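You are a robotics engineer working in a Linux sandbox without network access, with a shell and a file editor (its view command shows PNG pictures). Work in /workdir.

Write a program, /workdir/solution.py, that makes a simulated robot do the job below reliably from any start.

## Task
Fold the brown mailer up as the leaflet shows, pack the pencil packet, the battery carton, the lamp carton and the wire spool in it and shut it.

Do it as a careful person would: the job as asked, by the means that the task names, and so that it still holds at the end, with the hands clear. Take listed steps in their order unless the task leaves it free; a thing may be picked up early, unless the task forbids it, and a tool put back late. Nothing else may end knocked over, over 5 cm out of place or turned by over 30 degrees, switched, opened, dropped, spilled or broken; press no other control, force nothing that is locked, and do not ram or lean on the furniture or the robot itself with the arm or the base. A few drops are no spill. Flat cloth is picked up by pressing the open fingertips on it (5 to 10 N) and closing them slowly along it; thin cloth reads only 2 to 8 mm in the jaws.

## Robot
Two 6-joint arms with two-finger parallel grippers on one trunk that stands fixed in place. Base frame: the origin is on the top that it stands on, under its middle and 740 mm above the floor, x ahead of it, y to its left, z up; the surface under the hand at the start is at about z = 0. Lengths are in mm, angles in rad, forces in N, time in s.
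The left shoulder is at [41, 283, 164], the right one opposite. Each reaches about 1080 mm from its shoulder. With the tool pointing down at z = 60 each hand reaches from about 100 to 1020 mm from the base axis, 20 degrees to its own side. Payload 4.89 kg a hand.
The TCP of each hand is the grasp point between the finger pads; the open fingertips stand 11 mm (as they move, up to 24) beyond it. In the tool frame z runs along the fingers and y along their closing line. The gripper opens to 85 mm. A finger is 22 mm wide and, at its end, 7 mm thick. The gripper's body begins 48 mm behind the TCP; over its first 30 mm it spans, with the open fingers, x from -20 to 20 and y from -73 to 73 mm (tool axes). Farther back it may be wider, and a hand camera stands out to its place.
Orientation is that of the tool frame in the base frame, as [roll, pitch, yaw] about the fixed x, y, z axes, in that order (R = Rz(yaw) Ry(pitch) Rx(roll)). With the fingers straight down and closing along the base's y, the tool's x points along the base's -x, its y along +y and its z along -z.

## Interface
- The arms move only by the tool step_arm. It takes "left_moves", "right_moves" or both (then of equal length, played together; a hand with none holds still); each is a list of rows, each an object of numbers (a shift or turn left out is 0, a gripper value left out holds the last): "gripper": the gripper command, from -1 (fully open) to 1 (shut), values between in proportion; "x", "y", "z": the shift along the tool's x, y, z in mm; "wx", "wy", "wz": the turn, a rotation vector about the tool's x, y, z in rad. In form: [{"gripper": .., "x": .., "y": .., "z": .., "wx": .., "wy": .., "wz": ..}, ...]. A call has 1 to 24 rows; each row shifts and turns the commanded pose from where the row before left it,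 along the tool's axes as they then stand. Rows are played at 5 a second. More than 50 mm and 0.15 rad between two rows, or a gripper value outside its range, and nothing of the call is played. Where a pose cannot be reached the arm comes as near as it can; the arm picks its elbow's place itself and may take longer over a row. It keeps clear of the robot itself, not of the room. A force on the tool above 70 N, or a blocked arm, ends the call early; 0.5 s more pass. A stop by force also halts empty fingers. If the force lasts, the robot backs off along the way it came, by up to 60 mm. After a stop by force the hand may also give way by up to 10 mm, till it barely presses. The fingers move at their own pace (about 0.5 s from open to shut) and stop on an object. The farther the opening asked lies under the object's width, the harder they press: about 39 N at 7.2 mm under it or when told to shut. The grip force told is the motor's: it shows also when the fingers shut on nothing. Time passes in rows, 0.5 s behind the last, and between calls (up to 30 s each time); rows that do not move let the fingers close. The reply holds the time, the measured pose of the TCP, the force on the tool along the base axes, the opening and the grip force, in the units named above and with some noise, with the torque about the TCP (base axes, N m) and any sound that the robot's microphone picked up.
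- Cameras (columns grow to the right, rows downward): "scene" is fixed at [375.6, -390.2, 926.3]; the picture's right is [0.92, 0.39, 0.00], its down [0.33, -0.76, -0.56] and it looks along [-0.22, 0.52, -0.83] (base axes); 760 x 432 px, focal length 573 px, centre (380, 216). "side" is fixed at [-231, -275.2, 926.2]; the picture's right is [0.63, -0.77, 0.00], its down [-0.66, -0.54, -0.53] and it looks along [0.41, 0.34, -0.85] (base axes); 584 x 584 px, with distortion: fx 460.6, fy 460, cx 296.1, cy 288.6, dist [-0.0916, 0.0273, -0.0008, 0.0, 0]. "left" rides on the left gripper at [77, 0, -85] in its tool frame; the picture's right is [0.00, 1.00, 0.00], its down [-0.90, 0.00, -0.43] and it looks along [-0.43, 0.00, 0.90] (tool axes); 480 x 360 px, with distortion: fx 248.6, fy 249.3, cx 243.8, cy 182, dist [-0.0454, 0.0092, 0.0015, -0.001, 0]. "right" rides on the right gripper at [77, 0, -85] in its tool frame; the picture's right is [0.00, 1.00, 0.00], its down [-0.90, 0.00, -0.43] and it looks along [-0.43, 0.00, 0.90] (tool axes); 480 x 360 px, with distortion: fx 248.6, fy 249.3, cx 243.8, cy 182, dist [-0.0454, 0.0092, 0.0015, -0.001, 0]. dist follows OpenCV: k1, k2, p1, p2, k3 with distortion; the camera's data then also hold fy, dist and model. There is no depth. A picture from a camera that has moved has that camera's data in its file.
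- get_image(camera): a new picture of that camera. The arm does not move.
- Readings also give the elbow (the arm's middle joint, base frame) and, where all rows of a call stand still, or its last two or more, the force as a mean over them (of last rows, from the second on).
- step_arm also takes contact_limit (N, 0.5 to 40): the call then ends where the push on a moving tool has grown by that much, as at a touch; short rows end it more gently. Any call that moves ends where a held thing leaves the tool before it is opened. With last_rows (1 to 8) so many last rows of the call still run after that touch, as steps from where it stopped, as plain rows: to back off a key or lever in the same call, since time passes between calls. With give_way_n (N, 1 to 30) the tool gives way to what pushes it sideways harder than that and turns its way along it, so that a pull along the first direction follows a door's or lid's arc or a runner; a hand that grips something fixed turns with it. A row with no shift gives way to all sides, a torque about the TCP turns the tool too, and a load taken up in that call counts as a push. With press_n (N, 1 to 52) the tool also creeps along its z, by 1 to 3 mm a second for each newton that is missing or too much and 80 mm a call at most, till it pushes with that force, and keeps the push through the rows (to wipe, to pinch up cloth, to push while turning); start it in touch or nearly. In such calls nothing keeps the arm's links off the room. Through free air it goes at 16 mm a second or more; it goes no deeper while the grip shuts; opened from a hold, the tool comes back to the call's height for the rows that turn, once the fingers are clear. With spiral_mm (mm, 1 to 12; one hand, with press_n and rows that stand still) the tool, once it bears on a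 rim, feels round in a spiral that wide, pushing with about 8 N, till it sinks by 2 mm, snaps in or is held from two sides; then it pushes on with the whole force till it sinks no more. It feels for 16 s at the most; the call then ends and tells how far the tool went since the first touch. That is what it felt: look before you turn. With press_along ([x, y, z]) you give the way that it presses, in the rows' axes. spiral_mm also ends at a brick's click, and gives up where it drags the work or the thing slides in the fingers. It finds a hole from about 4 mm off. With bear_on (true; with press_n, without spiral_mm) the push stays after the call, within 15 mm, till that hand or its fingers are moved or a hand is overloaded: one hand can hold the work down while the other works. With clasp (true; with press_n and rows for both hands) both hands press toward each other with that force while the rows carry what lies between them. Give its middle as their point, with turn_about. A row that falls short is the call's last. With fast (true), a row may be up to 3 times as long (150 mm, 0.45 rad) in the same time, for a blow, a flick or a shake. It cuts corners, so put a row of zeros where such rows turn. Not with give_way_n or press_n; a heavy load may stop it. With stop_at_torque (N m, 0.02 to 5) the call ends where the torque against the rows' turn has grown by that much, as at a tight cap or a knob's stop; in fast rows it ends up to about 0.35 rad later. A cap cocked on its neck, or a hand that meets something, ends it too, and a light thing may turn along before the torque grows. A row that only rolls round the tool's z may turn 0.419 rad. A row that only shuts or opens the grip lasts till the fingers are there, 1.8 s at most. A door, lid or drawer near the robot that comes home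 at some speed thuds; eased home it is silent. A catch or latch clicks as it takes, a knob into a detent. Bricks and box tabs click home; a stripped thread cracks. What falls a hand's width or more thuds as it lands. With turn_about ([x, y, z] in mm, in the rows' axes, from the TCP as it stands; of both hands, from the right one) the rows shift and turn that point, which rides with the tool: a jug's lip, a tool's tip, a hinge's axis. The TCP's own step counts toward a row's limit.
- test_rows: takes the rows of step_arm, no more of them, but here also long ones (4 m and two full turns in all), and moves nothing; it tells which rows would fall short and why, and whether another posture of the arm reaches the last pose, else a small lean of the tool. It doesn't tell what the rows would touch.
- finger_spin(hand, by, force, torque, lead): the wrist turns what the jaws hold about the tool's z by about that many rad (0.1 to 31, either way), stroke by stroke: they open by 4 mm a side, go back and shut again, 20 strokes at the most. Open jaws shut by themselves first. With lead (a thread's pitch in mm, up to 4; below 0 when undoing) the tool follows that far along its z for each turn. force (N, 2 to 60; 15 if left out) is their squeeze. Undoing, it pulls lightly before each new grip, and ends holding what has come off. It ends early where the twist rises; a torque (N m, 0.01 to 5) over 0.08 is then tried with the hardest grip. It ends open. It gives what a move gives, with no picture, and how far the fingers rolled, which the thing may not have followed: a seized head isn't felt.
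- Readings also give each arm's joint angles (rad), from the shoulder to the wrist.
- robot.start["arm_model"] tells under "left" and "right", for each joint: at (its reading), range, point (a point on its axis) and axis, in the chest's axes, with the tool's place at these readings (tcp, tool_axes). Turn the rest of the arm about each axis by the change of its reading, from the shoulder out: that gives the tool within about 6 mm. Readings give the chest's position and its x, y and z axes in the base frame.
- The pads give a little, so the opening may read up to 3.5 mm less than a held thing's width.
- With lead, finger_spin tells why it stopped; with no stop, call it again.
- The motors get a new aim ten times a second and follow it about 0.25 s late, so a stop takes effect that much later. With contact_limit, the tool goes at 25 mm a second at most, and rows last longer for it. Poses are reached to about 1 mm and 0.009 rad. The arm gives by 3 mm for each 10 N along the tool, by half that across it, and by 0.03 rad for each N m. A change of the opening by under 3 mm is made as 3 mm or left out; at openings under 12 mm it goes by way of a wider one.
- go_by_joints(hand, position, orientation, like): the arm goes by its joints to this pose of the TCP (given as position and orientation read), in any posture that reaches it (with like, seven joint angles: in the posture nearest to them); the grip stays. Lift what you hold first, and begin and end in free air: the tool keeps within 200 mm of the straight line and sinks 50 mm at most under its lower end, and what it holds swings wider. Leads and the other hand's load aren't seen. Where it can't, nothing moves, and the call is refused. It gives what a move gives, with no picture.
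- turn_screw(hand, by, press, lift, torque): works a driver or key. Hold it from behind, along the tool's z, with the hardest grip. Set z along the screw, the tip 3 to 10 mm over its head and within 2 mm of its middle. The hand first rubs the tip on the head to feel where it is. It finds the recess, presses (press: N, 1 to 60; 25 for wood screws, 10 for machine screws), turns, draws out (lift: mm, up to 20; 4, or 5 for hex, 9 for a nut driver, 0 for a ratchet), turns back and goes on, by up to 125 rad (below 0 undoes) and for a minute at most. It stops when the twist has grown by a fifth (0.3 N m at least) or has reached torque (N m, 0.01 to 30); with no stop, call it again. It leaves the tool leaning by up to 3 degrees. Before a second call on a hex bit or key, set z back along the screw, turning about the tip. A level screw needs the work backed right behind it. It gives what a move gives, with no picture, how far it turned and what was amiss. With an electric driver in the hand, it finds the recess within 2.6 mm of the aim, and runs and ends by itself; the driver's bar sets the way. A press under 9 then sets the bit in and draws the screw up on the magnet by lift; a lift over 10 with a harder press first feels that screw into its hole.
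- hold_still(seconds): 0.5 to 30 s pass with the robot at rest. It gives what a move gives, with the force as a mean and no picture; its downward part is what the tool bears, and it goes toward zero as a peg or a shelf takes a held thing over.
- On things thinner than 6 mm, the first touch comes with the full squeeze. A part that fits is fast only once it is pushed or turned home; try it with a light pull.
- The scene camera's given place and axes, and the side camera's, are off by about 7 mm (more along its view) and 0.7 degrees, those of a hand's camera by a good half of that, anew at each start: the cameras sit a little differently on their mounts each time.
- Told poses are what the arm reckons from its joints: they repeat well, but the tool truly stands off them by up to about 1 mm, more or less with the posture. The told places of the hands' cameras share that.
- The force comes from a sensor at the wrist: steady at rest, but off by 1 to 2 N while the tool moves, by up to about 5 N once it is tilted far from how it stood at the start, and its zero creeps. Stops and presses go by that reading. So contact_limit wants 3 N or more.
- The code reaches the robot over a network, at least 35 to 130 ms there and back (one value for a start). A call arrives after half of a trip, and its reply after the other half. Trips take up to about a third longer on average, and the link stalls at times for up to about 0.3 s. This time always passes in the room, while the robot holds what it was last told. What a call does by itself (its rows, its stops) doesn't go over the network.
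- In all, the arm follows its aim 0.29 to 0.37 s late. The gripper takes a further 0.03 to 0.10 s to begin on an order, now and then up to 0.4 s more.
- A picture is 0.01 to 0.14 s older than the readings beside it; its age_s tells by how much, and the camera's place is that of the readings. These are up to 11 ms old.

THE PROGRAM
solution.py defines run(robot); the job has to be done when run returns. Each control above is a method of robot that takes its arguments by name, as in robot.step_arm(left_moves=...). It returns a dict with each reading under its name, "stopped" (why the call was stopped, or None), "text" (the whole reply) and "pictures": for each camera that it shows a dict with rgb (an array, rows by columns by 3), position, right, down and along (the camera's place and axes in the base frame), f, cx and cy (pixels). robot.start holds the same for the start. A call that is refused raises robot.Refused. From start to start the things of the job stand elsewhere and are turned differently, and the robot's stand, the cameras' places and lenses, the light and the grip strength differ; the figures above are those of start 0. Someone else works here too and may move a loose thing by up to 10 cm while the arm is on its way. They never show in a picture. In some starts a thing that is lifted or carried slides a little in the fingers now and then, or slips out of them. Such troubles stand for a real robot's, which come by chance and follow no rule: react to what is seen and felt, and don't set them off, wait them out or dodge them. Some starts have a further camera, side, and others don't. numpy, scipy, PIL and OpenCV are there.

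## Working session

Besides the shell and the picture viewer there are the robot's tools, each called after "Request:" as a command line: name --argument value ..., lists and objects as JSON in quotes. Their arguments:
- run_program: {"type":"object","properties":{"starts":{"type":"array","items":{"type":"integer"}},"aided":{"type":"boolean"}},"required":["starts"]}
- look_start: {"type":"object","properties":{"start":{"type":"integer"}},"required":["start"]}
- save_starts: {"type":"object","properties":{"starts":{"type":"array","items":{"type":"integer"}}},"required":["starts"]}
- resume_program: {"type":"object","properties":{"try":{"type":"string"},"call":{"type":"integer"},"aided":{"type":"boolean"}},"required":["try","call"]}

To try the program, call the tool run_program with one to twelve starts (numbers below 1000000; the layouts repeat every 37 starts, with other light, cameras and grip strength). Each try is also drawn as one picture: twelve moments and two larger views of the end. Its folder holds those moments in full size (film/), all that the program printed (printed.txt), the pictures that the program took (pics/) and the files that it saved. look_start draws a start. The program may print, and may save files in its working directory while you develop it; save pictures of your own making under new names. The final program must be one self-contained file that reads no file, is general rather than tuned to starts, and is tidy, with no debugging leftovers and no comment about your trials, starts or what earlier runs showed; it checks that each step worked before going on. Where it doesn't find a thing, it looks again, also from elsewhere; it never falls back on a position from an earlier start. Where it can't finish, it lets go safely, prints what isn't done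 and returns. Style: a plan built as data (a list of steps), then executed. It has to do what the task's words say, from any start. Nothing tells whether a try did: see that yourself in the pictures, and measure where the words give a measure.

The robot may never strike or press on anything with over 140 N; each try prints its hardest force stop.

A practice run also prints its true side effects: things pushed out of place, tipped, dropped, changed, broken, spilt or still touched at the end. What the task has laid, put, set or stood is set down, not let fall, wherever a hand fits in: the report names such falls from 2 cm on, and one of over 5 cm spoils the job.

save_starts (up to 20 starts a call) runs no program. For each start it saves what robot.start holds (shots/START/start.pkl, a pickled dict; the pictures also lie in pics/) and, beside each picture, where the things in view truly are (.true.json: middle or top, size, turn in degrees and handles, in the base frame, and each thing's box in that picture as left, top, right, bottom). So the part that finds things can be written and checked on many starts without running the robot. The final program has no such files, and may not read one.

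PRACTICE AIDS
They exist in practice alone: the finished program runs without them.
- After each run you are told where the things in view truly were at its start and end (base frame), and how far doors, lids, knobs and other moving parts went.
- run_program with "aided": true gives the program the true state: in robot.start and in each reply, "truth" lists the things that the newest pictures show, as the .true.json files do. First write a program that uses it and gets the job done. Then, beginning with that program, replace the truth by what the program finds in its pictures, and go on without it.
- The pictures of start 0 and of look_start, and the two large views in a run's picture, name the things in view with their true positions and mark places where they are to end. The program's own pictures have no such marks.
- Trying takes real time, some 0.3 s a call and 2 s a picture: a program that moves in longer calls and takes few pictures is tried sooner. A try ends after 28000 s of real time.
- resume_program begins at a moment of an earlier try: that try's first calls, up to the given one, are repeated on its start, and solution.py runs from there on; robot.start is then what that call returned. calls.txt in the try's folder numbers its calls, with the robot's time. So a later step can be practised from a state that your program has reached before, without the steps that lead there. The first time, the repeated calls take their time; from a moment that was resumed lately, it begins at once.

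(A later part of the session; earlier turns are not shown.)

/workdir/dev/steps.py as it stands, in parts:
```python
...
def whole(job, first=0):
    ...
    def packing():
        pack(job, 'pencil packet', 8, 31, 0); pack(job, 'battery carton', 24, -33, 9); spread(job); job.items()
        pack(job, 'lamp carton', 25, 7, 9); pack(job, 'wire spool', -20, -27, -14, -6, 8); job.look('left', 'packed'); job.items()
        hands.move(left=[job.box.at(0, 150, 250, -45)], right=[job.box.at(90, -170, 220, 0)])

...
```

Request:
resume_program --try "065_start4" --call 148 --aided true

```text
start 4: the program ran to its end; ended at 713 s after 271 calls; force stops 0; side effects: none; picture: runs/078_start4/film.png
truly, at the start (base frame, mm): brown mailer middle [49.0, 176.0, 2.0], turned -128.0 degrees; pencil packet middle [215.0, -165.0, 13.0], turned -87.0 degrees; brown mailer inside top [52.0, 174.0, 3.0], turned -128.0 degrees; battery carton middle [153.0, -153.0, 14.0], turned -95.0 degrees; lamp carton middle [90.0, -175.0, 13.0], turned -84.0 degrees; wire spool middle [25.0, -157.0, 14.0], turned -90.0 degrees; mailer leaflet middle [619.0, 70.0, 133.0], turned -91.0 degrees; orange t-shirt middle [359.0, -441.0, 39.0], its own corners (two of the hem, then the upper outer ends) [[419.0, -417.0, 5.0], [368.0, -464.0, 5.0], [251.0, -431.0, 5.0], [334.0, -402.0, 5.0]], the middle of its top edge [343.0, -419.0, 80.0], 17% lying open; calculator middle [620.0, -475.0, 10.0], turned -102.0 degrees; shirt tub middle [340.0, -455.0, 35.0], turned 0.0 degrees; grey work board middle [555.0, 155.0, 700.0], turned -90.0 degrees; tower base middle [555.0, 155.0, 708.0], turned -90.0 degrees; small generator middle [475.0, 43.0, 723.0], turned 90.0 degrees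; brown mailer left lid wing middle [259.0, 151.0, 2.0], turned to 0.0 degrees (shut 90.0, open 0.0); rotor hub middle [475.0, -15.0, 701.0], turned -90.0 degrees; brown mailer tuck flap middle [257.0, 12.0, 2.0], turned to -0.0 degrees (shut 90.0, open 0.0)
truly, at the end (base frame, mm): brown mailer middle [275.0, 101.0, 2.0], turned -96.0 degrees; pencil packet middle [288.0, 158.0, 12.0], turned -4.0 degrees; battery carton middle [295.0, 42.0, 13.0], turned 4.0 degrees; lamp carton middle [299.0, 105.0, 12.0], turned -7.0 degrees; wire spool middle [253.0, 74.0, 13.0], turned -103.0 degrees; brown mailer right wall top middle [264.0, 6.0, 64.0], turned to 92.4 degrees (shut 90.0, open 0.0); brown mailer left wall top middle [285.0, 196.0, 64.0], turned to 93.6 degrees (shut 90.0, open 0.0); brown mailer right lid wing middle [266.0, 14.0, 39.0], turned to 89.2 degrees (shut 90.0, open 0.0); brown mailer right outer wall middle [264.0, 3.0, 33.0], turned to 89.6 degrees (shut 90.0, open 0.0); brown mailer right inner wall middle [265.0, 10.0, 33.0], turned to 87.0 degrees (shut 90.0, open 0.0); brown mailer left lid wing middle [285.0, 188.0, 39.0], turned to 89.2 degrees (shut 90.0, open 0.0); brown mailer left outer wall middle [285.0, 199.0, 33.0], turned to 89.6 degrees (shut 90.0, open 0.0); brown mailer left inner wall middle [285.0, 192.0, 33.0], turned to 85.7 degrees (shut 90.0, open 0.0); brown mailer left back ear middle [317.0, 192.0, 31.0], turned to 89.5 degrees (shut 90.0, open 0.0); brown mailer left front ear middle [252.0, 199.0, 32.0], turned to 89.5 degrees (shut 90.0, open 0.0); brown mailer right front ear middle [231.0, 10.0, 32.0], turned to 89.5 degrees (shut 90.0, open 0.0)
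truly, parts that move: brown mailer left lid wing turns from 90 (shut) to 0 (open) degrees: 0 at the start, -0.5 to 172 on the way, 89.2 at the end; brown mailer tuck flap turns from 90 (shut) to 0 (open) degrees: -0 at the start, -0 to 116.9 on the way, 88.3 at the end; brown mailer right outer wall turns from 90 (shut) to 0 (open) degrees: -0.1 at the start, -0.1 to 103.5 on the way, 89.6 at the end; brown mailer right wall top turns from 90 (shut) to 0 (open) degrees: 1 at the start, -0.1 to 99.2 on the way, 92.4 at the end; brown mailer right inner wall turns from 90 (shut) to 0 (open) degrees: -0 at the start, -0 to 109.6 on the way, 87 at the end; brown mailer right front ear turns from 90 (shut) to 0 (open) degrees: 80.9 at the start, 80.8 to 129.2 on the way, 89.5 at the end; brown mailer right back ear turns from 90 (shut) to 0 (open) degrees: 82.9 at the start, 82.9 to 121.7 on the way, 89.5 at the end; brown mailer right lid wing turns from 90 (shut) to 0 (open) degrees: 0.2 at the start, 0.2 to 172 on the way, 89.2 at the end
```

```bash
cd /workdir; dev/T 200 . 150 | awk 'NR>12' | grep -v "^[0-9.]* (" | head -80
```

```text
335.9 landed (259 188 2|-14) rwt=32 riw=42 row=103 lfe=81 lbe=81 rbe=121 rfe=127 L[0 2 11] R[-1 -1 5] 
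349.8 drawn (259 188 2|-14) rwt=50 riw=40 lbe=80 lfe=80 L[-1 1 9] R[-1 -2 4] 
353.4 swung (259 189 2|-14) rwt=99 riw=50 lfe=81 lbe=81 L[0 1 6] R[0 2 3] 
361.0 squeezed (257 184 2|-14) rwt=76 lfe=74 lbe=75 L[1 1 5] R[-1 -1 4]w17.2/19 
365.8 pinched (258 187 2|-14) riw=110 rwt=70 lfe=76 lbe=76 L[0 1 4] R[0 -1 0]w9.2/12 
367.5 dragged down (258 187 2|-14) riw=100 rwt=81 lfe=76 lbe=77 L[0 2 5] R[-2 -5 18]w9.2/13 ['heard: click, click'] 
371.4 opened (258 187 2|-14) riw=98 rwt=81 lfe=76 lbe=77 L[0 1 5] R[0 0 0] 
377.2 pressed (257 185 2|-14) lbe=77 lfe=76 L[0 0 -1] R[-1 1 14] 
381.9 look right off [-0. -3.] 0 (257 184 2|-14) l=-10 L[0 0 0] R[0 0 0] 
386.6 gripped (257 185 2|-14) l=-10 L[0 0 -1] R[0 0 0]w9.6/22 
391.3 moved (245 63 2|-18) l=-10 L[0 0 -1] R[-2 -2 17]w9.6/22 
393.1 look carried off [-0. 1.] 0 (245 63 2|-18) l=-10 L[0 0 0] R[-3 -2 17]w9.6/22 
397.5 ear pushed (244 64 2|-17) lfe=172 lbe=77 L[5 1 -1] R[-2 -2 17]w9.6/22 
400.9 ear left (245 64 2|-18) lbe=77 L[1 0 -1] R[-2 -1 16]w9.6/22 
405.9 ear pushed (246 64 2|-18) lbe=172 l=-14 L[-2 1 -1] R[-1 0 16]w9.6/22 
409.3 ear left (246 64 2|-18) L[0 -2 0] R[-1 0 16]w9.6/22 
411.3 look flat off [1. 1.] 0 (246 64 2|-18) l=-14 L[1 0 -1] R[0 -1 16]w9.6/22 
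422.6 bite 2.4 shift 0.2 (246 64 2|-18) L[2 6 0] R[-1 0 15]w9.6/22 
425.0 rubbed (246 63 2|-18) liw=22 lwt=15 L[2 8 3] R[0 -1 15]w9.6/22 
432.3 bite 3.5 shift 0.2 (246 63 2|-18) liw=6 lwt=2 L[3 6 -1] R[0 -2 15]w9.6/21 
434.8 rubbed (246 63 2|-18) liw=35 lwt=15 L[2 4 1] R[-2 -2 15]w9.6/22 
434.8 side lifted 0.2 (246 63 2|-18) liw=35 lwt=15 L[2 4 1] R[-2 -2 15]w9.6/22 
458.8 swung (246 63 2|-18) lwt=98 liw=51 L[0 -1 1] R[2 1 11]w9.6/22 
466.5 squeezed (246 64 2|-18) liw=108 lwt=72 L[-1 0 5]w9.6/15 R[2 3 10]w9.6/22 
470.0 pinched (246 64 2|-18) liw=100 lwt=80 L[0 0 -1]w9.6/15 R[1 2 10]w9.6/22 ['heard: click, click'] 
472.4 dragged down (246 64 2|-18) liw=99 lwt=82 L[0 1 12]w9.6/10 R[1 3 10]w9.6/22 
475.9 opened (246 64 2|-18) liw=98 lwt=82 L[0 0 0] R[0 1 11]w9.6/22 
481.2 pressed (246 64 2|-18) L[-5 -8 15] R[0 3 14]w9.6/22 
483.7 look tray off [-0. 1.] 0 (246 65 2|-18 t1) L[0 -1 0] R[1 3 10]w9.6/22 
496.7 look ready off [0. -1.] 0 (270 104 2|-6) l=-14 L[1 0 0] R[0 0 0] 
507.5 gripped pencil packet (270 104 2|-6) l=-14 L[0 0 0]w31.6/22 R[0 0 0] 
512.4 over (270 104 2|-6) l=-14 L[0 -1 -1]w31.6/22 R[0 0 0] 
515.8 down 4.7 (270 104 2|-6) l=-14 L[1 0 0]w31.6/21 R[0 0 0] 
528.0 gripped battery carton (270 104 2|-6) l=-14 L[0 -1 -1]w30.0/21 R[0 0 0] 
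533.4 over (270 104 2|-6) l=-14 L[0 -1 -1]w30.0/21 R[0 0 0] 
536.4 down 11.3 (270 104 2|-6) l=-14 L[0 0 0]w30.0/22 R[0 0 0] 
548.5 spread (270 104 2|-6) L[-3 1 6] R[0 0 0] 
 bat[27 -56] z13 a11 lam[-151 -296] z13 a-78 pen[7 53] z12 a0 wir[-217 -285] z14 a-84
560.3 gripped lamp carton (271 104 2|-6) l=-14 L[1 -2 -2]w35.6/22 R[0 0 0] 
565.4 over (271 104 2|-6) l=-14 L[0 0 0]w35.6/22 R[0 0 0] 
568.8 down 6.7 (271 104 2|-6) l=-14 L[0 -1 0]w35.6/22 R[0 0 0] 
582.9 gripped wire spool (271 104 2|-6) l=-14 L[2 0 -2]w40.0/22 R[0 0 0] 
586.6 over (271 104 2|-6) l=-14 L[0 0 -1]w40.0/22 R[0 0 0] 
589.6 down 16.1 (271 104 2|-6) l=-14 L[0 0 2]w40.0/22 R[0 0 0] 
598.5 look packed off [0. 0.] 0 (271 104 2|-6) l=-14 L[0 -1 -1] R[0 0 0] 
 bat[27 -56] z13 a11 lam[24 7] z12 a0 pen[7 58] z12 a2 wir[-18 -29] z21 a86
611.0 lid held (272 104 2|-6) tf=1 l=-1 L[0 -1 7]w2.8/17 R[0 0 0] 
616.2 wing pushed (274 103 2|-5) rlw=172 tf=1 l=-1 L[3 1 6]w3.2/18 R[-6 -1 1] 
620.6 wing left (274 103 2|-5) tf=1 rlw=89 L[0 0 7]w3.2/17 R[0 0 0] 
628.4 look wing off [3. -2.] 1 (274 102 2|-5) tf=1 rlw=89 l=-4 L[0 0 0] R[0 0 0] 
641.0 lid held (274 102 2|-5) tf=2 rlw=89 l=-1 L[0 -1 0] R[-1 -1 8]w3.2/18 
646.3 wing pushed (276 103 2|-6 t1) llw=172 tf=2 l=-1 rlw=89 L[-4 2 0] R[2 -2 7]w3.2/17 
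650.6 wing left (276 103 2|-6) tf=1 rlw=89 l=-1 llw=89 L[0 0 -1] R[-1 0 7]w3.2/17 
653.3 look wings off [2. 1.] -1 (276 103 2|-6) tf=1 rlw=89 l=-1 llw=89 L[0 0 0] R[-1 -1 8]w3.2/17 
 bat[26 -57] z13 a11 lam[23 6] z12 a0 pen[6 58] z12 a2 wir[-19 -29] z13 a84
657.9 flap held (275 103 2|-6) tf=1 llw=89 l=-1 rlw=89 L[0 0 0] R[0 0 0]w3.2/18 
664.2 steadied (275 103 2|-6) tf=1 llw=89 l=-1 rlw=89 L[-5 -1 17] R[0 0 0]w2.8/17 
667.4 flap bent (277 103 2|-6) tf=117 rlw=89 l=-59 llw=89 L[0 -1 14] R[-3 2 5]w3.2/17 
672.8 flap left (276 103 2|-6) llw=89 tf=59 rlw=89 L[1 -1 14] R[-3 3 1] 
700.7 off (275 101 2|-6) llw=89 l=89 tf=90 L[1 0 10] R[0 0 0] 
703.8 pressed (275 101 2|-6) l=91 llw=89 tf=88 L[1 0 10] R[0 0 4] 
713.2 look shut off [-1. -2.] 0 (275 101 2|-6) rlw=89 llw=89 L[1 0 -1] R[0 1 0] 
```

View /workdir/runs/078_start4/film.png

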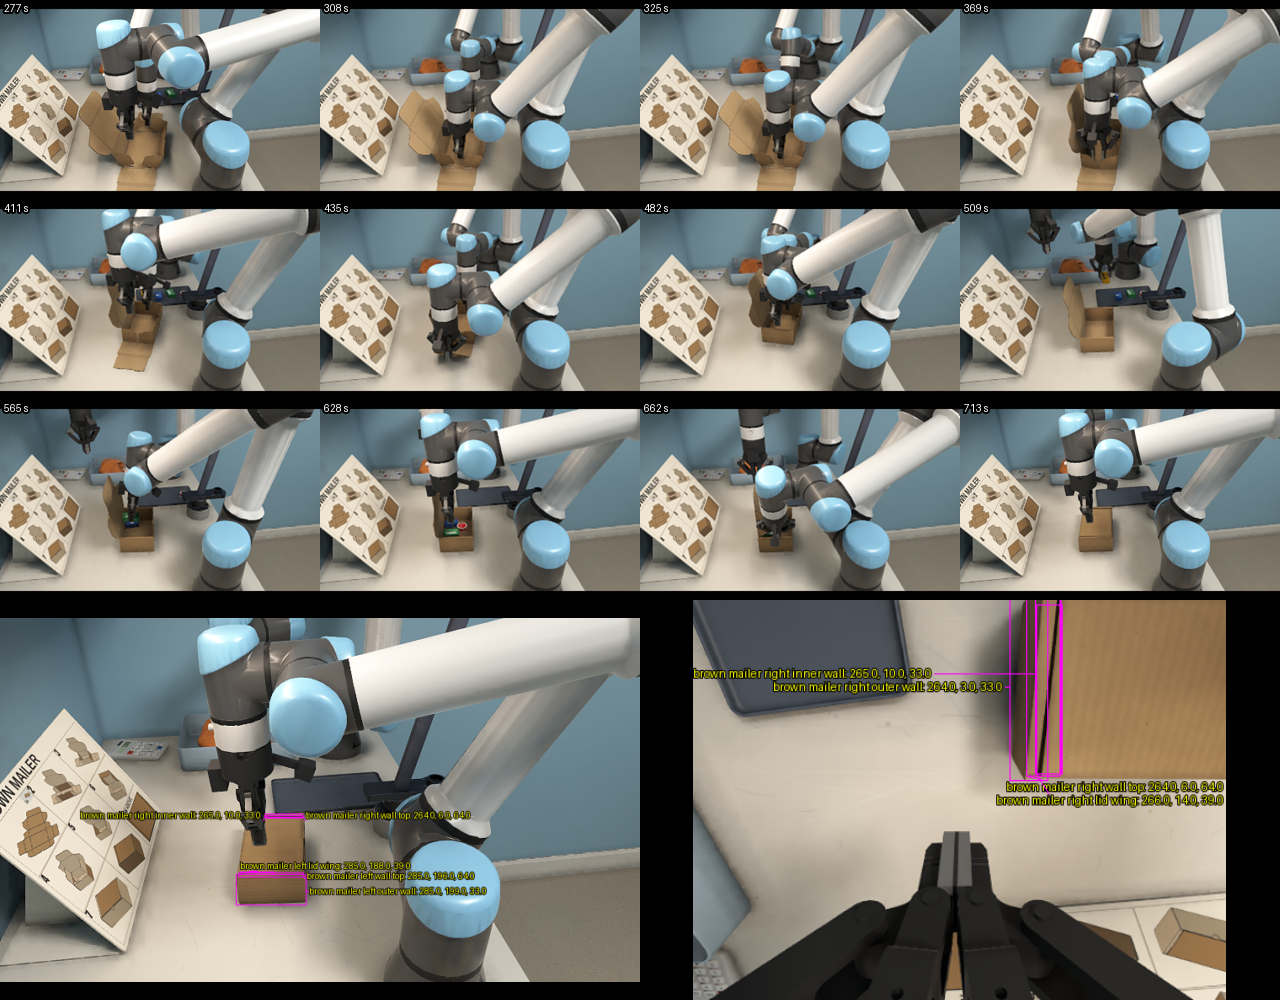

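```bash
cd /workdir/dev
sed -i "s/pack(job, 'lamp carton', 25, 7, 9); pack(job, 'wire spool', -20, -27, -14, -6, 8)/pack(job, 'lamp carton', 25, 9, 9); pack(job, 'wire spool', -25, -27, -14, -6, 8)/" steps.py
./mk <<'E'
whole(job)
E
```

```text
(no output)
```

Request:
run_program --starts '[0,1,3,9]' --aided true

```text
start 0: the program ran to its end; ended at 418 s after 222 calls; force stops 0; side effects: kit box left front ear is still touched; kit box left back ear is still touched; kit box right side is still touched; kit box right inner is still touched; picture: runs/079_start0/film.png
truly, at the start (base frame, mm): brown mailer middle [96.0, 219.0, 2.0], turned -126.0 degrees; pencil packet middle [222.0, -148.0, 13.0], turned -87.0 degrees; brown mailer inside top [99.0, 216.0, 3.0], turned -126.0 degrees; battery carton middle [160.0, -137.0, 14.0], turned -95.0 degrees; lamp carton middle [97.0, -159.0, 13.0], turned -84.0 degrees; wire spool middle [32.0, -142.0, 14.0], turned -90.0 degrees; mailer leaflet middle [535.0, 141.0, 133.0], turned -93.0 degrees; brown mailer left lid wing middle [307.0, 202.0, 2.0], turned to 0.0 degrees (shut 90.0, open 0.0); grey work board middle [555.0, 155.0, 700.0], turned -90.0 degrees; brown mailer tuck flap middle [311.0, 63.0, 2.0], turned to -0.0 degrees (shut 90.0, open 0.0); spindle cap middle [475.0, -131.0, 700.0], turned 90.0 degrees; locking disc middle [475.0, -73.0, 696.0], turned -90.0 degrees; brown mailer left back ear middle [240.0, 264.0, 2.0], turned to 0.0 degrees (shut 90.0, open 0.0); orange t-shirt middle [359.0, -441.0, 39.0], its own corners (two of the hem, then the upper outer ends) [[419.0, -417.0, 5.0], [368.0, -464.0, 5.0], [251.0, -431.0, 5.0], [334.0, -402.0, 5.0]], the middle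 of its top edge [343.0, -419.0, 80.0], 17% lying open; brown mailer lid middle [242.0, 113.0, 2.0], turned to -0.0 degrees (shut 90.0, open 0.0); rotor hub middle [475.0, -15.0, 701.0], turned -90.0 degrees
truly, at the end (base frame, mm): brown mailer middle [243.0, 180.0, 2.0], turned -99.0 degrees; pencil packet middle [222.0, -148.0, 13.0], turned -87.0 degrees; brown mailer inside top [247.0, 179.0, 3.0], turned -99.0 degrees; battery carton middle [160.0, -137.0, 14.0], turned -95.0 degrees; lamp carton middle [97.0, -159.0, 13.0], turned -84.0 degrees; wire spool middle [32.0, -142.0, 14.0], turned -90.0 degrees; brown mailer right inner wall middle [229.0, 89.0, 37.0], turned to 119.3 degrees (shut 90.0, open 0.0); brown mailer right outer wall middle [228.0, 83.0, 33.0], turned to 90.4 degrees (shut 90.0, open 0.0); brown mailer right front ear middle [196.0, 91.0, 31.0], turned to 90.0 degrees (shut 90.0, open 0.0); brown mailer right wall top middle [228.0, 86.0, 66.0], turned to 60.3 degrees (shut 90.0, open 0.0); brown mailer right back ear middle [265.0, 80.0, 35.0], turned to 90.0 degrees (shut 90.0, open 0.0); brown mailer left front ear middle [222.0, 295.0, 32.0], turned to 52.0 degrees (shut 90.0, open 0.0); brown mailer left back ear middle [298.0, 278.0, 35.0], turned to 65.5 degrees (shut 90.0, open 0.0); brown mailer left outer wall middle [262.0, 308.0, 2.0], turned to 0.3 degrees (shut 90.0, open 0.0); brown mailer left wall top middle [268.0, 343.0, 2.0], turned to -0.0 degrees (shut 90.0, open 0.0); brown mailer left lid wing middle [347.0, 275.0, 118.0], turned to -1.2 degrees (shut 90.0, open 0.0)
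truly, parts that move: brown mailer left lid wing turns from 90 (shut) to 0 (open) degrees: 0 at the start, -1.4 to 0.2 on the way, -1.2 at the end; brown mailer tuck flap turns from 90 (shut) to 0 (open) degrees: -0 at the start, -42 to 103.3 on the way, 0.9 at the end; brown mailer left back ear turns from 90 (shut) to 0 (open) degrees: 0 at the start, -28.4 to 172 on the way, 65.5 at the end; brown mailer lid turns from 90 (shut) to 0 (open) degrees: -0 at the start, -60.1 to 88.4 on the way, -13.3 at the end; brown mailer left inner wall turns from 90 (shut) to 0 (open) degrees: 0 at the start, 0 to 0 on the way, -0 at the end; brown mailer left wall top turns from 90 (shut) to 0 (open) degrees: 0 at the start, 0 to 0 on the way, -0 at the end; brown mailer left outer wall turns from 90 (shut) to 0 (open) degrees: -0 at the start, -0 to 0.3 on the way, 0.3 at the end; brown mailer back wall turns from 90 (shut) to 0 (open) degrees: -0 at the start, -0 to 147.9 on the way, 50 at the end

start 1: the program ran to its end; ended at 730 s after 431 calls; force stops 0; side effects: none; picture: runs/079_start1/film.png
truly, at the start (base frame, mm): brown mailer middle [79.0, 240.0, 2.0], turned -80.0 degrees; pencil packet middle [220.0, -180.0, 13.0], turned -87.0 degrees; brown mailer inside top [83.0, 241.0, 3.0], turned -80.0 degrees; battery carton middle [158.0, -168.0, 14.0], turned -95.0 degrees; lamp carton middle [95.0, -191.0, 13.0], turned -84.0 degrees; wire spool middle [30.0, -173.0, 14.0], turned -90.0 degrees; mailer leaflet middle [534.0, 112.0, 133.0], turned -86.0 degrees; calculator middle [620.0, -475.0, 10.0], turned -102.0 degrees; orange t-shirt middle [359.0, -441.0, 39.0], its own corners (two of the hem, then the upper outer ends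) [[419.0, -417.0, 5.0], [368.0, -464.0, 5.0], [251.0, -431.0, 5.0], [334.0, -402.0, 5.0]], the middle of its top edge [343.0, -419.0, 80.0], 17% lying open; brown mailer tuck flap middle [339.0, 288.0, 2.0], turned to -0.0 degrees (shut 90.0, open 0.0); shirt tub middle [340.0, -455.0, 35.0], turned 0.0 degrees
truly, at the end (base frame, mm): brown mailer middle [277.0, 101.0, 2.0], turned -96.0 degrees; pencil packet middle [290.0, 161.0, 12.0], turned -2.0 degrees; battery carton middle [298.0, 36.0, 13.0], turned 5.0 degrees; wire spool middle [250.0, 76.0, 13.0], turned -107.0 degrees; brown mailer right wall top middle [267.0, 6.0, 64.0], turned to 92.7 degrees (shut 90.0, open 0.0); brown mailer left wall top middle [287.0, 195.0, 64.0], turned to 93.6 degrees (shut 90.0, open 0.0); brown mailer right lid wing middle [269.0, 14.0, 39.0], turned to 89.3 degrees (shut 90.0, open 0.0); brown mailer right outer wall middle [267.0, 3.0, 33.0], turned to 89.6 degrees (shut 90.0, open 0.0); brown mailer right inner wall middle [268.0, 10.0, 33.0], turned to 86.6 degrees (shut 90.0, open 0.0); brown mailer left lid wing middle [287.0, 187.0, 39.0], turned to 89.0 degrees (shut 90.0, open 0.0); brown mailer left outer wall middle [288.0, 199.0, 33.0], turned to 89.6 degrees (shut 90.0, open 0.0); brown mailer left inner wall middle [287.0, 191.0, 33.0], turned to 85.8 degrees (shut 90.0, open 0.0); brown mailer left front ear middle [254.0, 199.0, 32.0], turned to 89.5 degrees (shut 90.0, open 0.0); brown mailer right front ear middle [234.0, 9.0, 32.0], turned to 89.5 degrees (shut 90.0, open 0.0); brown mailer lid middle [278.0, 101.0, 62.0], turned to 91.2 degrees (shut 90.0, open 0.0); brown mailer back wall middle [335.0, 94.0, 33.0], turned to 91.1 degrees (shut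 90.0, open 0.0)
truly, parts that move: brown mailer tuck flap turns from 90 (shut) to 0 (open) degrees: -0 at the start, -41.9 to 117.3 on the way, 88.4 at the end; brown mailer lid turns from 90 (shut) to 0 (open) degrees: -0 at the start, -60.4 to 91.2 on the way, 91.2 at the end; brown mailer right lid wing turns from 90 (shut) to 0 (open) degrees: 0 at the start, -0.1 to 172 on the way, 89.3 at the end; brown mailer left lid wing turns from 90 (shut) to 0 (open) degrees: 0 at the start, -0.2 to 172 on the way, 89 at the end; brown mailer back wall turns from 90 (shut) to 0 (open) degrees: -0 at the start, -0 to 147.8 on the way, 91.1 at the end; brown mailer right back ear turns from 90 (shut) to 0 (open) degrees: 0 at the start, -28.2 to 162.5 on the way, 89.5 at the end; brown mailer left back ear turns from 90 (shut) to 0 (open) degrees: 0 at the start, -28.2 to 172 on the way, 89.5 at the end; brown mailer right outer wall turns from 90 (shut) to 0 (open) degrees: -0 at the start, -0.1 to 103.8 on the way, 89.6 at the end

start 3: the program ran to its end; ended at 397 s after 202 calls; force stops 0; side effects: kit box left front ear is still touched; kit box right side is still touched; kit box right inner is still touched; kit box left back ear is still touched; picture: runs/079_start3/film.png
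truly, at the start (base frame, mm): brown mailer middle [104.0, 230.0, 2.0], turned -104.0 degrees; pencil packet middle [215.0, -165.0, 13.0], turned -87.0 degrees; brown mailer inside top [108.0, 229.0, 3.0], turned -104.0 degrees; battery carton middle [153.0, -153.0, 14.0], turned -95.0 degrees; lamp carton middle [90.0, -175.0, 13.0], turned -84.0 degrees; wire spool middle [25.0, -157.0, 14.0], turned -90.0 degrees; mailer leaflet middle [594.0, 143.0, 133.0], turned -99.0 degrees; brown mailer tuck flap middle [361.0, 167.0, 2.0], turned to -0.0 degrees (shut 90.0, open 0.0); brown mailer left lid wing middle [305.0, 294.0, 2.0], turned to 0.0 degrees (shut 90.0, open 0.0); locking disc middle [475.0, -73.0, 696.0], turned -90.0 degrees; brown mailer lid middle [278.0, 187.0, 2.0], turned to -0.0 degrees (shut 90.0, open 0.0); rotor hub middle [475.0, -15.0, 701.0], turned -90.0 degrees; brown mailer left back ear middle [219.0, 327.0, 2.0], turned to 0.0 degrees (shut 90.0, open 0.0); brown mailer back wall middle [192.0, 208.0, 2.0], turned to -0.0 degrees (shut 90.0, open 0.0); brown mailer right lid wing middle [252.0, 80.0, 2.0], turned to 0.0 degrees (shut 90.0, open 0.0)
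truly, at the end (base frame, mm): brown mailer middle [242.0, 184.0, 2.0], turned -99.0 degrees; pencil packet middle [215.0, -165.0, 13.0], turned -87.0 degrees; brown mailer inside top [246.0, 183.0, 3.0], turned -99.0 degrees; battery carton middle [153.0, -153.0, 14.0], turned -95.0 degrees; lamp carton middle [90.0, -175.0, 13.0], turned -84.0 degrees; wire spool middle [25.0, -157.0, 14.0], turned -90.0 degrees; brown mailer right inner wall middle [231.0, 112.0, 51.0], turned to 107.0 degrees (shut 90.0, open 0.0); brown mailer right outer wall middle [227.0, 86.0, 33.0], turned to 89.2 degrees (shut 90.0, open 0.0); brown mailer right wall top middle [227.0, 87.0, 68.0], turned to 24.2 degrees (shut 90.0, open 0.0); brown mailer right front ear middle [193.0, 95.0, 34.0], turned to 89.4 degrees (shut 90.0, open 0.0); brown mailer right back ear middle [270.0, 83.0, 38.0], turned to 89.2 degrees (shut 90.0, open 0.0); brown mailer left front ear middle [220.0, 295.0, 33.0], turned to 63.2 degrees (shut 90.0, open 0.0); brown mailer left back ear middle [300.0, 277.0, 38.0], turned to 76.6 degrees (shut 90.0, open 0.0); brown mailer left outer wall middle [261.0, 313.0, 2.0], turned to 0.1 degrees (shut 90.0, open 0.0); brown mailer left wall top middle [266.0, 347.0, 2.0], turned to -0.1 degrees (shut 90.0, open 0.0); brown mailer front wall middle [181.0, 193.0, 33.0], turned to 85.9 degrees (shut 90.0, open 0.0)
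truly, parts that move: brown mailer tuck flap turns from 90 (shut) to 0 (open) degrees: -0 at the start, -41.8 to 104.2 on the way, 0.5 at the end; brown mailer left lid wing turns from 90 (shut) to 0 (open) degrees: 0 at the start, -1.3 to 0.2 on the way, -1.3 at the end; brown mailer lid turns from 90 (shut) to 0 (open) degrees: -0 at the start, -59.2 to 88.6 on the way, -14.5 at the end; brown mailer left back ear turns from 90 (shut) to 0 (open) degrees: 0 at the start, -27.6 to 172 on the way, 76.6 at the end; brown mailer back wall turns from 90 (shut) to 0 (open) degrees: -0 at the start, -0 to 147.5 on the way, 50.1 at the end; brown mailer right lid wing turns from 90 (shut) to 0 (open) degrees: 0 at the start, 0 to 0.3 on the way, 0.2 at the end; brown mailer right back ear turns from 90 (shut) to 0 (open) degrees: 0 at the start, -27.6 to 160.5 on the way, 89.2 at the end; brown mailer left outer wall turns from 90 (shut) to 0 (open) degrees: -0 at the start, -0 to 0.2 on the way, 0.1 at the end

start 9: the program ran to its end; ended at 704 s after 415 calls; force stops 0; side effects: none; picture: runs/079_start9/film.png
truly, at the start (base frame, mm): brown mailer middle [110.0, 180.0, 2.0], turned -78.0 degrees; pencil packet middle [215.0, -165.0, 13.0], turned -87.0 degrees; brown mailer inside top [113.0, 181.0, 3.0], turned -78.0 degrees; battery carton middle [153.0, -153.0, 14.0], turned -95.0 degrees; lamp carton middle [90.0, -175.0, 13.0], turned -84.0 degrees; wire spool middle [25.0, -157.0, 14.0], turned -90.0 degrees; mailer leaflet middle [554.0, 84.0, 133.0], turned -107.0 degrees; calculator middle [620.0, -475.0, 10.0], turned -102.0 degrees; brown mailer tuck flap middle [369.0, 233.0, 2.0], turned to -0.0 degrees (shut 90.0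, open 0.0); brown mailer right lid wing middle [308.0, 108.0, 2.0], turned to 0.0 degrees (shut 90.0, open 0.0); orange t-shirt middle [359.0, -441.0, 39.0], its own corners (two of the hem, then the upper outer ends) [[419.0, -417.0, 5.0], [368.0, -464.0, 5.0], [251.0, -430.0, 5.0], [334.0, -402.0, 5.0]], the middle of its top edge [343.0, -419.0, 80.0], 17% lying open; brown mailer lid middle [285.0, 216.0, 2.0], turned to -0.0 degrees (shut 90.0, open 0.0); shirt tub middle [340.0, -455.0, 35.0], turned 0.0 degrees; brown mailer right back ear middle [221.0, 79.0, 2.0], turned to 0.0 degrees (shut 90.0, open 0.0)
truly, at the end (base frame, mm): brown mailer middle [276.0, 100.0, 2.0], turned -95.0 degrees; pencil packet middle [290.0, 157.0, 12.0], turned -4.0 degrees; brown mailer inside top [280.0, 100.0, 3.0], turned -95.0 degrees; battery carton middle [297.0, 41.0, 13.0], turned 5.0 degrees; lamp carton middle [302.0, 109.0, 12.0], turned -5.0 degrees; wire spool middle [250.0, 75.0, 13.0], turned -110.0 degrees; brown mailer right wall top middle [268.0, 6.0, 65.0], turned to 90.5 degrees (shut 90.0, open 0.0); brown mailer left wall top middle [285.0, 195.0, 64.0], turned to 93.5 degrees (shut 90.0, open 0.0); brown mailer right back ear middle [300.0, 3.0, 31.0], turned to 89.5 degrees (shut 90.0, open 0.0); brown mailer right lid wing middle [269.0, 13.0, 39.0], turned to 89.1 degrees (shut 90.0, open 0.0); brown mailer right outer wall middle [268.0, 2.0, 33.0], turned to 89.6 degrees (shut 90.0, open 0.0); brown mailer right inner wall middle [268.0, 9.0, 33.0], turned to 88.8 degrees (shut 90.0, open 0.0); brown mailer left lid wing middle [285.0, 187.0, 39.0], turned to 89.1 degrees (shut 90.0, open 0.0); brown mailer left outer wall middle [285.0, 198.0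, 33.0], turned to 89.6 degrees (shut 90.0, open 0.0); brown mailer left inner wall middle [285.0, 191.0, 33.0], turned to 85.8 degrees (shut 90.0, open 0.0); brown mailer left back ear middle [317.0, 192.0, 31.0], turned to 89.5 degrees (shut 90.0, open 0.0)
truly, parts that move: brown mailer tuck flap turns from 90 (shut) to 0 (open) degrees: -0 at the start, -41.9 to 117.2 on the way, 88.4 at the end; brown mailer right lid wing turns from 90 (shut) to 0 (open) degrees: 0 at the start, -0.1 to 172 on the way, 89.1 at the end; brown mailer lid turns from 90 (shut) to 0 (open) degrees: -0 at the start, -59.5 to 91.2 on the way, 91.2 at the end; brown mailer right back ear turns from 90 (shut) to 0 (open) degrees: 0 at the start, -26.5 to 162 on the way, 89.5 at the end; brown mailer left lid wing turns from 90 (shut) to 0 (open) degrees: 0 at the start, -1.1 to 172 on the way, 89.1 at the end; brown mailer back wall turns from 90 (shut) to 0 (open) degrees: -0 at the start, -0.1 to 147.2 on the way, 89.8 at the end; brown mailer left back ear turns from 90 (shut) to 0 (open) degrees: 0 at the start, -26.5 to 172 on the way, 89.5 at the end; brown mailer right inner wall turns from 90 (shut) to 0 (open) degrees: 0 at the start, 0 to 110.4 on the way, 88.8 at the end
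```

```bash
cd /workdir; for s in 0 3 1; do echo "== $s"; grep -v "CHECK" runs/079_start$s/log.txt | sed -n '/== front/,/== right/p;' | sed 's/  */ /g; s/ t0)/)/; s/\[ /[/g' | cut -c1-165 | grep -v "ear pushed\|ear left\|bite\|== " | head -34; grep -h "CHECK ears\|CHECK rears" runs/079_start$s/log.txt; cat runs/079_start$s/ears.state | grep -o "strength.*"; done
```

```text
== 0
236.7 look rears off [-2. -0.] 0 (259 189 2|-14) bw=64 fw=71 lbe=-10 lfe=-16 l=-10 rbe=83 L[-1 2 28] R[1 0 0] 
246.5 look rears off [-1. -0.] 0 (258 189 2|-14) rwt=1 rfe=80 rbe=83 bw=64 fw=71 lbe=-10 L[0 0 1] R[-1 -2 29] 
275.1 look ears off [-16. -2.] 6 (242 191 2|-8) rwt=1 rfe=80 rbe=83 fw=70 bw=47 llw=-1 L[0 0 0] R[-4 -2 31] 
283.9 look ears off [0. -1.] 0 (242 190 2|-8) lfe=82 fw=70 bw=48 rfe=80 rbe=83 l=-13 L[-3 -2 29] R[0 0 0] 
298.4 rubbed (242 190 2|-8) riw=23 lfe=82 fw=70 rwt=14 bw=48 rfe=80 L[-2 -1 28] R[-3 -10 6] 
309.2 rubbed (243 191 2|-8) riw=38 lfe=82 rwt=13 fw=70 bw=48 rfe=80 L[-2 0 29] R[1 -3 2] 
309.2 side lifted 0.9 (243 191 2|-8) riw=38 lfe=82 rwt=13 fw=70 bw=48 rfe=80 L[-2 0 29] R[1 -3 2] 
310.5 (0, 56, 47, 14, 0, 90) (243 191 2|-8) riw=37 lfe=82 rwt=12 fw=70 bw=48 row=7 rfe=80 L[-2 0 29] R[0 -2 0] 
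311.7 (0, 60, 42, 22, 0, 90) (243 191 2|-8) riw=35 rwt=10 lfe=82 fw=70 bw=48 row=10 rfe=80 L[-2 0 29] R[0 -1 0] 
312.8 (0, 64, 36, 28, 0, 90) (243 191 2|-8) riw=33 rwt=10 lfe=82 fw=70 row=11 bw=48 rfe=80 L[-2 0 29] R[0 -1 0] 
314.0 (0, 68, 26, 28, 0, 90) (243 191 2|-8) riw=42 rwt=13 lfe=82 row=5 fw=70 bw=48 rfe=80 L[-2 0 29] R[0 -2 2] 
315.3 (15, 83, 25, 28, 0, 90) (243 191 2|-8) riw=36 rwt=12 lfe=82 row=20 fw=70 bw=48 rfe=80 rbe=83 L[-2 0 29] R[-1 -3 0] 
316.7 (30, 98, 24, 28, 0, 90) (243 191 2|-8) riw=30 rwt=8 lfe=82 row=38 fw=70 bw=48 rfe=80 rbe=83 L[-2 0 29] R[0 -2 0] 
319.2 (42, 110, 24, 28, 0, 45) (243 191 2|-8) riw=25 rwt=5 lfe=82 row=52 fw=70 bw=48 rfe=80 rbe=83 L[-2 0 29] R[0 -2 0] 
321.7 (55, 121, 24, 28, 0) (243 191 2|-8) riw=24 rwt=5 lfe=82 row=64 fw=70 rfe=80 bw=48 rbe=83 L[-2 0 29] R[0 -1 0] 
322.7 (70, 138, 29, 28, 40) (243 191 2|-8) riw=25 rwt=5 lfe=82 row=81 fw=70 rbe=83 bw=48 L[-2 0 28] R[1 -1 2] 
324.7 (82, 154, 33, 28, 42) (243 191 2|-8) rwt=6 riw=25 row=97 lfe=82 rfe=109 rbe=100 fw=69 bw=48 L[-2 0 28] R[0 -2 0] 
325.9 (90, 170, 33, 27) (243 191 2|-8) rwt=10 riw=32 row=104 lfe=82 rbe=111 rfe=136 fw=67 bw=49 L[-2 0 29] R[1 -2 2] 
327.0 (90, 190, 34, 20) (243 191 2|-8) rwt=18 riw=44 row=106 lfe=82 rbe=117 rfe=139 fw=64 bw=50 L[-1 0 28] R[-3 1 8] 
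332.9 landed (243 191 2|-8) rwt=20 riw=45 row=105 lfe=82 rfe=135 rbe=118 L[-1 1 9]w86.8/4 R[-2 1 6] 
343.8 drawn (243 191 2|-8) rwt=43 riw=44 lfe=79 L[-1 2 9] R[0 -2 3] 
347.4 swung (243 192 2|-8) rwt=49 riw=105 lfe=80 llw=-1 L[-1 1 4] R[-1 -4 34]w37.2/27 
353.0 squeezed (243 182 2|-9) riw=115 rwt=52 lfe=65 lbe=78 L[0 1 3] R[4 7 16]w44.8/24 
363.1 pinched (243 181 2|-9) riw=119 rwt=60 lfe=58 lbe=73 llw=-1 L[-1 2 2] R[0 1 14]w41.2/19 
364.8 dragged down (243 181 2|-9) riw=119 rwt=60 lfe=58 lbe=73 llw=-1 L[0 2 2] R[0 1 18]w45.2/20 
380.4 pinched (242 179 6|-9 t1) riw=119 rwt=60 lfe=55 lbe=69 L[-1 2 3] R[1 -2 0]w45.6/20 
382.1 dragged down (242 180 2|-9) riw=119 rwt=60 lfe=55 lbe=69 llw=-1 L[0 0 0] R[-1 -4 17]w45.2/20 
397.5 pinched (242 178 6|-9 t1) riw=119 rwt=60 lfe=55 lbe=67 llw=-1 L[0 2 3] R[1 -1 0]w45.6/20 
399.2 dragged down (242 180 2|-9) riw=119 rwt=60 lfe=55 lbe=68 llw=-1 L[0 0 0] R[-2 -3 16]w45.2/20 
415.4 pinched (242 178 6|-9 t1) riw=119 rwt=60 lfe=54 lbe=66 llw=-1 L[0 2 4] R[0 -1 0]w45.6/20 
417.1 dragged down (242 180 2|-9) riw=119 rwt=60 lfe=52 lbe=66 llw=-1 L[-1 2 0] R[-3 -4 18]w45.2/20 
TROUBLE the tabs of the right side did not click ["right joints allow a turn about the tool's z of: [1.92, -4.189]"]
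418.3 trouble (243 180 2|-9) riw=119 rwt=60 lfe=52 lbe=66 llw=-1 L[0 2 2] R[0 -2 6]w45.2/20 
CHECK rears call 131
CHECK ears call 150
strength': {'left': 30.2, 'right': 30.6}}
== 3
246.9 look rears off [-1. -0.] 0 (258 191 2|-14) bw=64 fw=71 lbe=-10 lfe=-15 l=-9 rfe=82 L[-2 1 30] R[0 1 0] 
256.1 look rears off [-1. -0.] 0 (257 191 2|-14) rwt=1 rfe=82 rbe=82 bw=64 fw=71 lbe=-10 L[0 1 0] R[-2 -2 29] 
285.3 look ears off [-15. -2.] 6 (242 193 2|-8) rwt=1 rfe=82 rbe=82 fw=70 bw=47 llw=-1 L[0 1 -1] R[-4 -2 29] 
294.5 look ears off [0. -1.] 0 (242 192 2|-8) lfe=83 fw=70 bw=48 rfe=82 rbe=82 l=-14 L[-1 2 28] R[0 1 0] 
308.6 rubbed (242 192 2|-8) riw=23 lfe=83 fw=70 rwt=15 bw=48 rfe=82 L[-1 2 28] R[-2 -9 5] 
318.8 rubbed (242 192 2|-8) riw=36 lfe=83 rwt=15 fw=70 bw=48 rfe=82 L[-1 2 29] R[-1 -2 0] 
318.8 side lifted 0.1 (242 192 2|-8) riw=36 lfe=83 rwt=15 fw=70 bw=48 rfe=82 L[-1 2 29] R[-1 -2 0] 
320.2 (0, 56, 47, 14, 0, 90) (242 192 2|-8) riw=34 lfe=83 rwt=14 fw=70 bw=48 row=8 rfe=82 L[-1 3 28] R[0 -1 0] 
321.4 (0, 60, 42, 22, 0, 90) (242 192 2|-8) riw=32 rwt=13 lfe=83 fw=70 bw=48 row=10 rfe=82 L[-1 2 28] R[-1 0 -1] 
322.6 (0, 64, 36, 28, 0, 90) (242 192 2|-8) riw=31 rwt=12 lfe=83 fw=70 row=12 bw=48 rfe=82 L[-1 3 28] R[-1 0 -1] 
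323.8 (0, 68, 26, 28, 0, 90) (242 192 2|-8) riw=40 rwt=15 lfe=83 row=5 fw=70 bw=48 rfe=82 L[-1 2 29] R[0 -2 0] 
325.2 (15, 83, 25, 28, 0, 90) (242 192 2|-8) riw=32 rwt=13 lfe=83 row=21 fw=70 bw=48 rfe=82 rbe=82 L[-1 2 28] R[-1 -2 -1] 
326.6 (30, 98, 24, 28, 0, 90) (242 192 2|-8) riw=26 rwt=10 lfe=83 row=39 fw=70 bw=48 rfe=82 rbe=82 L[-1 2 28] R[0 -1 -1] 
329.2 (42, 110, 24, 28, 0, 45) (242 192 2|-8) riw=23 rwt=8 lfe=83 row=53 fw=70 bw=48 rfe=82 rbe=82 L[-1 2 28] R[-1 0 -1] 
331.8 (55, 121, 24, 28, 0) (242 192 2|-8) riw=22 rwt=7 lfe=83 row=65 fw=70 rfe=82 bw=48 rbe=82 L[-1 3 28] R[-1 0 0] 
333.5 (70, 138, 29, 28, 40) (242 192 2|-8) riw=23 rwt=7 lfe=83 row=81 fw=70 rbe=83 bw=48 L[-1 2 28] R[-1 0 0] 
335.6 (82, 154, 33, 28, 42) (242 192 2|-8) rwt=8 riw=23 row=97 lfe=83 rfe=109 rbe=100 fw=69 bw=48 L[-1 2 28] R[-1 -1 -1] 
336.8 (90, 170, 33, 27) (242 192 2|-8) rwt=13 riw=30 row=104 lfe=83 rbe=112 rfe=138 fw=67 bw=50 L[-1 2 28] R[0 -1 1] 
338.0 (90, 190, 34, 20) (242 192 2|-8) rwt=21 riw=41 row=106 lfe=83 rbe=118 rfe=140 fw=65 bw=50 L[-1 2 28] R[-2 2 7] 
344.0 landed (242 192 2|-8) rwt=28 riw=41 row=104 lfe=83 rfe=128 rbe=119 L[0 2 10]w86.7/3 R[-2 1 4] 
364.5 drawn (242 192 2|-8) rwt=51 riw=39 lfe=80 L[2 1 4] R[-1 0 2] 
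367.6 swung (242 193 2|-8) rwt=27 riw=101 lfe=78 L[2 1 2] R[-2 2 39]w44.0/36 
373.4 squeezed (241 186 2|-8) riw=107 rwt=21 lfe=66 lbe=81 L[1 1 2] R[1 7 10]w45.6/22 
387.4 pinched (242 184 2|-8) riw=108 rwt=21 lfe=63 lbe=77 L[0 2 3] R[1 2 8]w44.8/19 
389.3 dragged down (242 184 2|-8) riw=106 rwt=25 lfe=63 lbe=77 L[0 2 2] R[-4 -6 44]w45.6/21 
TROUBLE the right hand fell short of its pose ["right joints allow a turn about the tool's z of: [1.92, -4.189]"]
396.7 trouble (242 184 2|-9) riw=107 rwt=24 lfe=63 lbe=77 L[0 2 3] R[0 0 2]w44.8/18 
CHECK rears call 132
CHECK ears call 150
strength': {'left': 32.1, 'right': 32.0}}
== 1
253.7 look rears off [-2. -0.] 0 (258 188 2|-14) bw=63 fw=71 lbe=-10 lfe=-15 l=-10 rbe=84 L[-2 0 28] R[0 0 0] 
263.6 look rears off [-0. 1.] 0 (258 189 2|-14) rwt=1 rfe=81 rbe=84 bw=63 fw=71 lbe=-10 L[0 -1 0] R[0 -1 30] 
292.4 look ears off [0. 0.] 0 (258 189 2|-14) rwt=1 rbe=84 rfe=81 bw=64 fw=70 lbe=80 L[0 0 0] R[0 -1 30] 
301.6 look ears off [-1. -1.] 0 (257 188 2|-14) lfe=82 lbe=80 fw=70 bw=64 l=-10 L[-3 0 28] R[0 0 0] 
315.4 rubbed (257 188 2|-14) riw=24 lfe=82 lbe=80 rwt=15 fw=70 bw=64 rfe=81 L[-2 1 28] R[-2 -10 5] 
324.3 rubbed (257 188 2|-14) riw=36 lfe=82 lbe=80 rwt=14 bw=64 fw=70 rfe=81 L[-2 0 28] R[-1 -4 2] 
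324.3 side lifted 0.7 (257 188 2|-14) riw=36 lfe=82 lbe=80 rwt=14 bw=64 fw=70 rfe=81 L[-2 0 28] R[-1 -4 2] 
325.7 (0, 56, 47, 14, 0, 90) (257 188 2|-14) riw=36 lfe=82 lbe=80 rwt=12 bw=64 fw=70 row=8 rfe=81 L[-2 0 28] R[-1 -2 0] 
326.8 (0, 60, 42, 22, 0, 90) (257 188 2|-14) riw=34 rwt=11 lfe=82 lbe=80 fw=70 bw=64 row=10 rfe=81 L[-2 1 28] R[0 -2 0] 
328.0 (0, 64, 36, 28, 0, 90) (257 188 2|-14) riw=33 rwt=10 lfe=82 lbe=80 fw=70 bw=64 row=12 rfe=81 L[-2 0 28] R[-1 -2 0] 
329.2 (0, 68, 26, 28, 0, 90) (257 188 2|-14) riw=43 rwt=13 lfe=82 lbe=80 row=4 bw=64 fw=70 rfe=81 rbe=83 L[-2 1 28] R[-3 -2 2] 
330.5 (15, 83, 25, 28, 0, 90) (257 188 2|-14) riw=34 rwt=10 lfe=82 lbe=80 row=22 bw=64 fw=70 rfe=81 rbe=83 L[-2 0 28] R[-2 -3 0] 
331.9 (30, 98, 24, 28, 0, 90) (257 188 2|-14) riw=25 rwt=6 lfe=82 lbe=80 row=40 bw=64 fw=70 rfe=81 rbe=83 L[-1 1 28] R[-1 -1 -1] 
334.5 (42, 110, 24, 28, 0, 45) (257 188 2|-14) riw=24 rwt=5 lfe=82 lbe=80 row=53 bw=64 fw=70 rfe=81 rbe=83 L[-2 1 28] R[-2 -1 0] 
337.0 (55, 121, 24, 28, 0) (257 188 2|-14) riw=24 rwt=5 lfe=82 lbe=80 row=65 bw=64 fw=70 rfe=81 rbe=83 L[-2 0 28] R[-2 -1 0] 
338.6 (70, 138, 29, 28, 40) (257 188 2|-14) riw=24 rwt=5 lfe=82 lbe=80 row=82 bw=64 fw=70 L[-2 1 28] R[-1 -1 1] 
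340.7 (82, 154, 33, 28, 42) (257 188 2|-14) rwt=7 riw=26 row=97 lfe=82 lbe=80 rfe=108 rbe=105 bw=64 fw=69 L[-2 0 28] R[-1 -2 0] 
341.8 (90, 170, 33, 27) (257 188 2|-14) rwt=13 riw=36 row=101 lfe=82 lbe=80 rbe=118 rfe=125 bw=63 fw=68 L[-2 1 28] R[-1 -2 3] 
343.0 (90, 190, 34, 20) (257 188 2|-14) rwt=31 riw=42 row=103 lfe=82 rbe=123 lbe=80 rfe=129 bw=62 fw=66 L[-2 1 28] R[-2 -1 4] 
348.9 landed (257 188 2|-14) rwt=31 riw=40 row=104 lfe=82 lbe=80 rbe=122 rfe=129 L[0 0 10]w86.7/4 R[-1 -1 4] 
363.1 drawn (257 188 2|-14) rwt=51 riw=38 lfe=78 lbe=78 L[0 -1 6] R[-1 -2 3] 
367.3 swung (258 191 2|-14) rwt=99 riw=53 lfe=80 lbe=80 L[0 0 4] R[1 2 3] 
374.9 squeezed (257 188 2|-14) riw=109 rwt=72 lfe=72 lbe=73 L[1 -1 5] R[0 2 6]w9.2/41 
380.5 pinched (257 188 2|-14) riw=100 rwt=80 lfe=71 lbe=72 L[0 0 4] R[0 0 0]w9.7/4 ['heard: click, click'] 
382.2 dragged down (257 188 2|-14) riw=98 rwt=82 lfe=70 lbe=71 L[0 -1 4] R[0 1 6]w9.7/5 
385.7 opened (257 188 2|-14) riw=97 rwt=82 lfe=70 lbe=71 low=1 L[0 -1 3] R[0 0 0] 
391.6 pressed (256 185 2|-14) lfe=69 lbe=71 L[0 -1 0] R[0 1 12] 
396.3 look right off [-0. -3.] 0 (256 184 2|-14) l=-12 L[0 -1 0] R[0 1 0] 
CHECK rears call 141
CHECK ears call 160
strength': {'left': 34.5, 'right': 35.5}}
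```

```bash
cd /workdir; for s in 0 1 9; do echo "== $s"; grep -v "CHECK" runs/079_start$s/log.txt | sed -n '/== rears/,/== ears/p;' | sed 's/  */ /g; s/ t0)/)/; s/\[ /[/g' | cut -c1-185 | grep "ear pushed\|ear left" ; done; sed -n 128,152p runs/079_start0/calls.txt | cut -c1-150
```

```text
== 0
254.0 ear pushed (259 189 2|-14) lfe=163 rwt=1 rfe=80 rbe=83 fw=72 bw=64 L[0 1 1] R[-1 -2 29] 
257.1 ear left (259 190 2|-14) rwt=1 rbe=83 rfe=80 lfe=82 lbe=-10 L[-1 0 1] R[0 -2 29] 
269.6 ear pushed (242 190 2|-8) lbe=172 rwt=1 rfe=80 bw=41 rbe=83 lfe=82 llw=-1 L[-2 3 3] R[-5 -2 32] 
273.0 ear left (242 191 2|-8) rwt=1 rfe=80 rbe=83 llw=-1 lfe=82 L[0 0 0] R[-4 -2 31] 
== 1
271.2 ear pushed (258 189 2|-14) lfe=161 rwt=1 rfe=81 rbe=84 fw=72 bw=63 L[1 1 0] R[0 -1 30] 
274.4 ear left (258 189 2|-14) rwt=1 rfe=81 rbe=84 lfe=82 lbe=-10 L[-1 1 0] R[0 -1 30] 
286.8 ear pushed (258 189 2|-14) lbe=158 rwt=1 rbe=84 rfe=81 bw=67 lfe=82 L[0 0 0] R[0 0 30] 
290.2 ear left (258 189 2|-14) rwt=1 rbe=84 rfe=81 lbe=80 lfe=82 L[0 0 -1] R[0 -1 30] 
== 9
247.7 ear pushed (256 191 2|-13) lfe=161 rwt=1 rfe=81 rbe=82 fw=72 bw=64 L[0 0 1] R[0 -2 28] 
250.8 ear left (256 191 2|-13) rwt=1 rbe=82 rfe=81 lfe=82 lbe=-9 L[0 0 0] R[-1 -2 28] 
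263.0 ear pushed (256 191 2|-13) lbe=159 rwt=1 rbe=82 rfe=80 bw=67 lfe=82 L[0 2 1] R[-1 -2 29] 
266.3 ear left (256 191 2|-13) rwt=1 rbe=82 rfe=80 lbe=81 lfe=82 L[0 0 0] R[0 -2 28] 
128 231.2 s step_arm
129 234.6 s step_arm
130 236.7 s step_arm
131 236.8 s get_image
132 238.5 s step_arm
133 240.3 s step_arm
134 241.7 s step_arm
135 243.1 s step_arm
136 244.0 s step_arm
137 245.0 s step_arm
138 246.5 s step_arm
139 246.6 s get_image
140 247.7 s step_arm
141 249.8 s step_arm
142 254.0 s step_arm
143 257.1 s step_arm
144 258.1 s step_arm
145 262.2 s step_arm
146 267.8 s step_arm
147 269.6 s step_arm
148 273.0 s step_arm
149 275.1 s step_arm
150 275.2 s get_image
151 276.3 s step_arm
152 278.4 s step_arm
```

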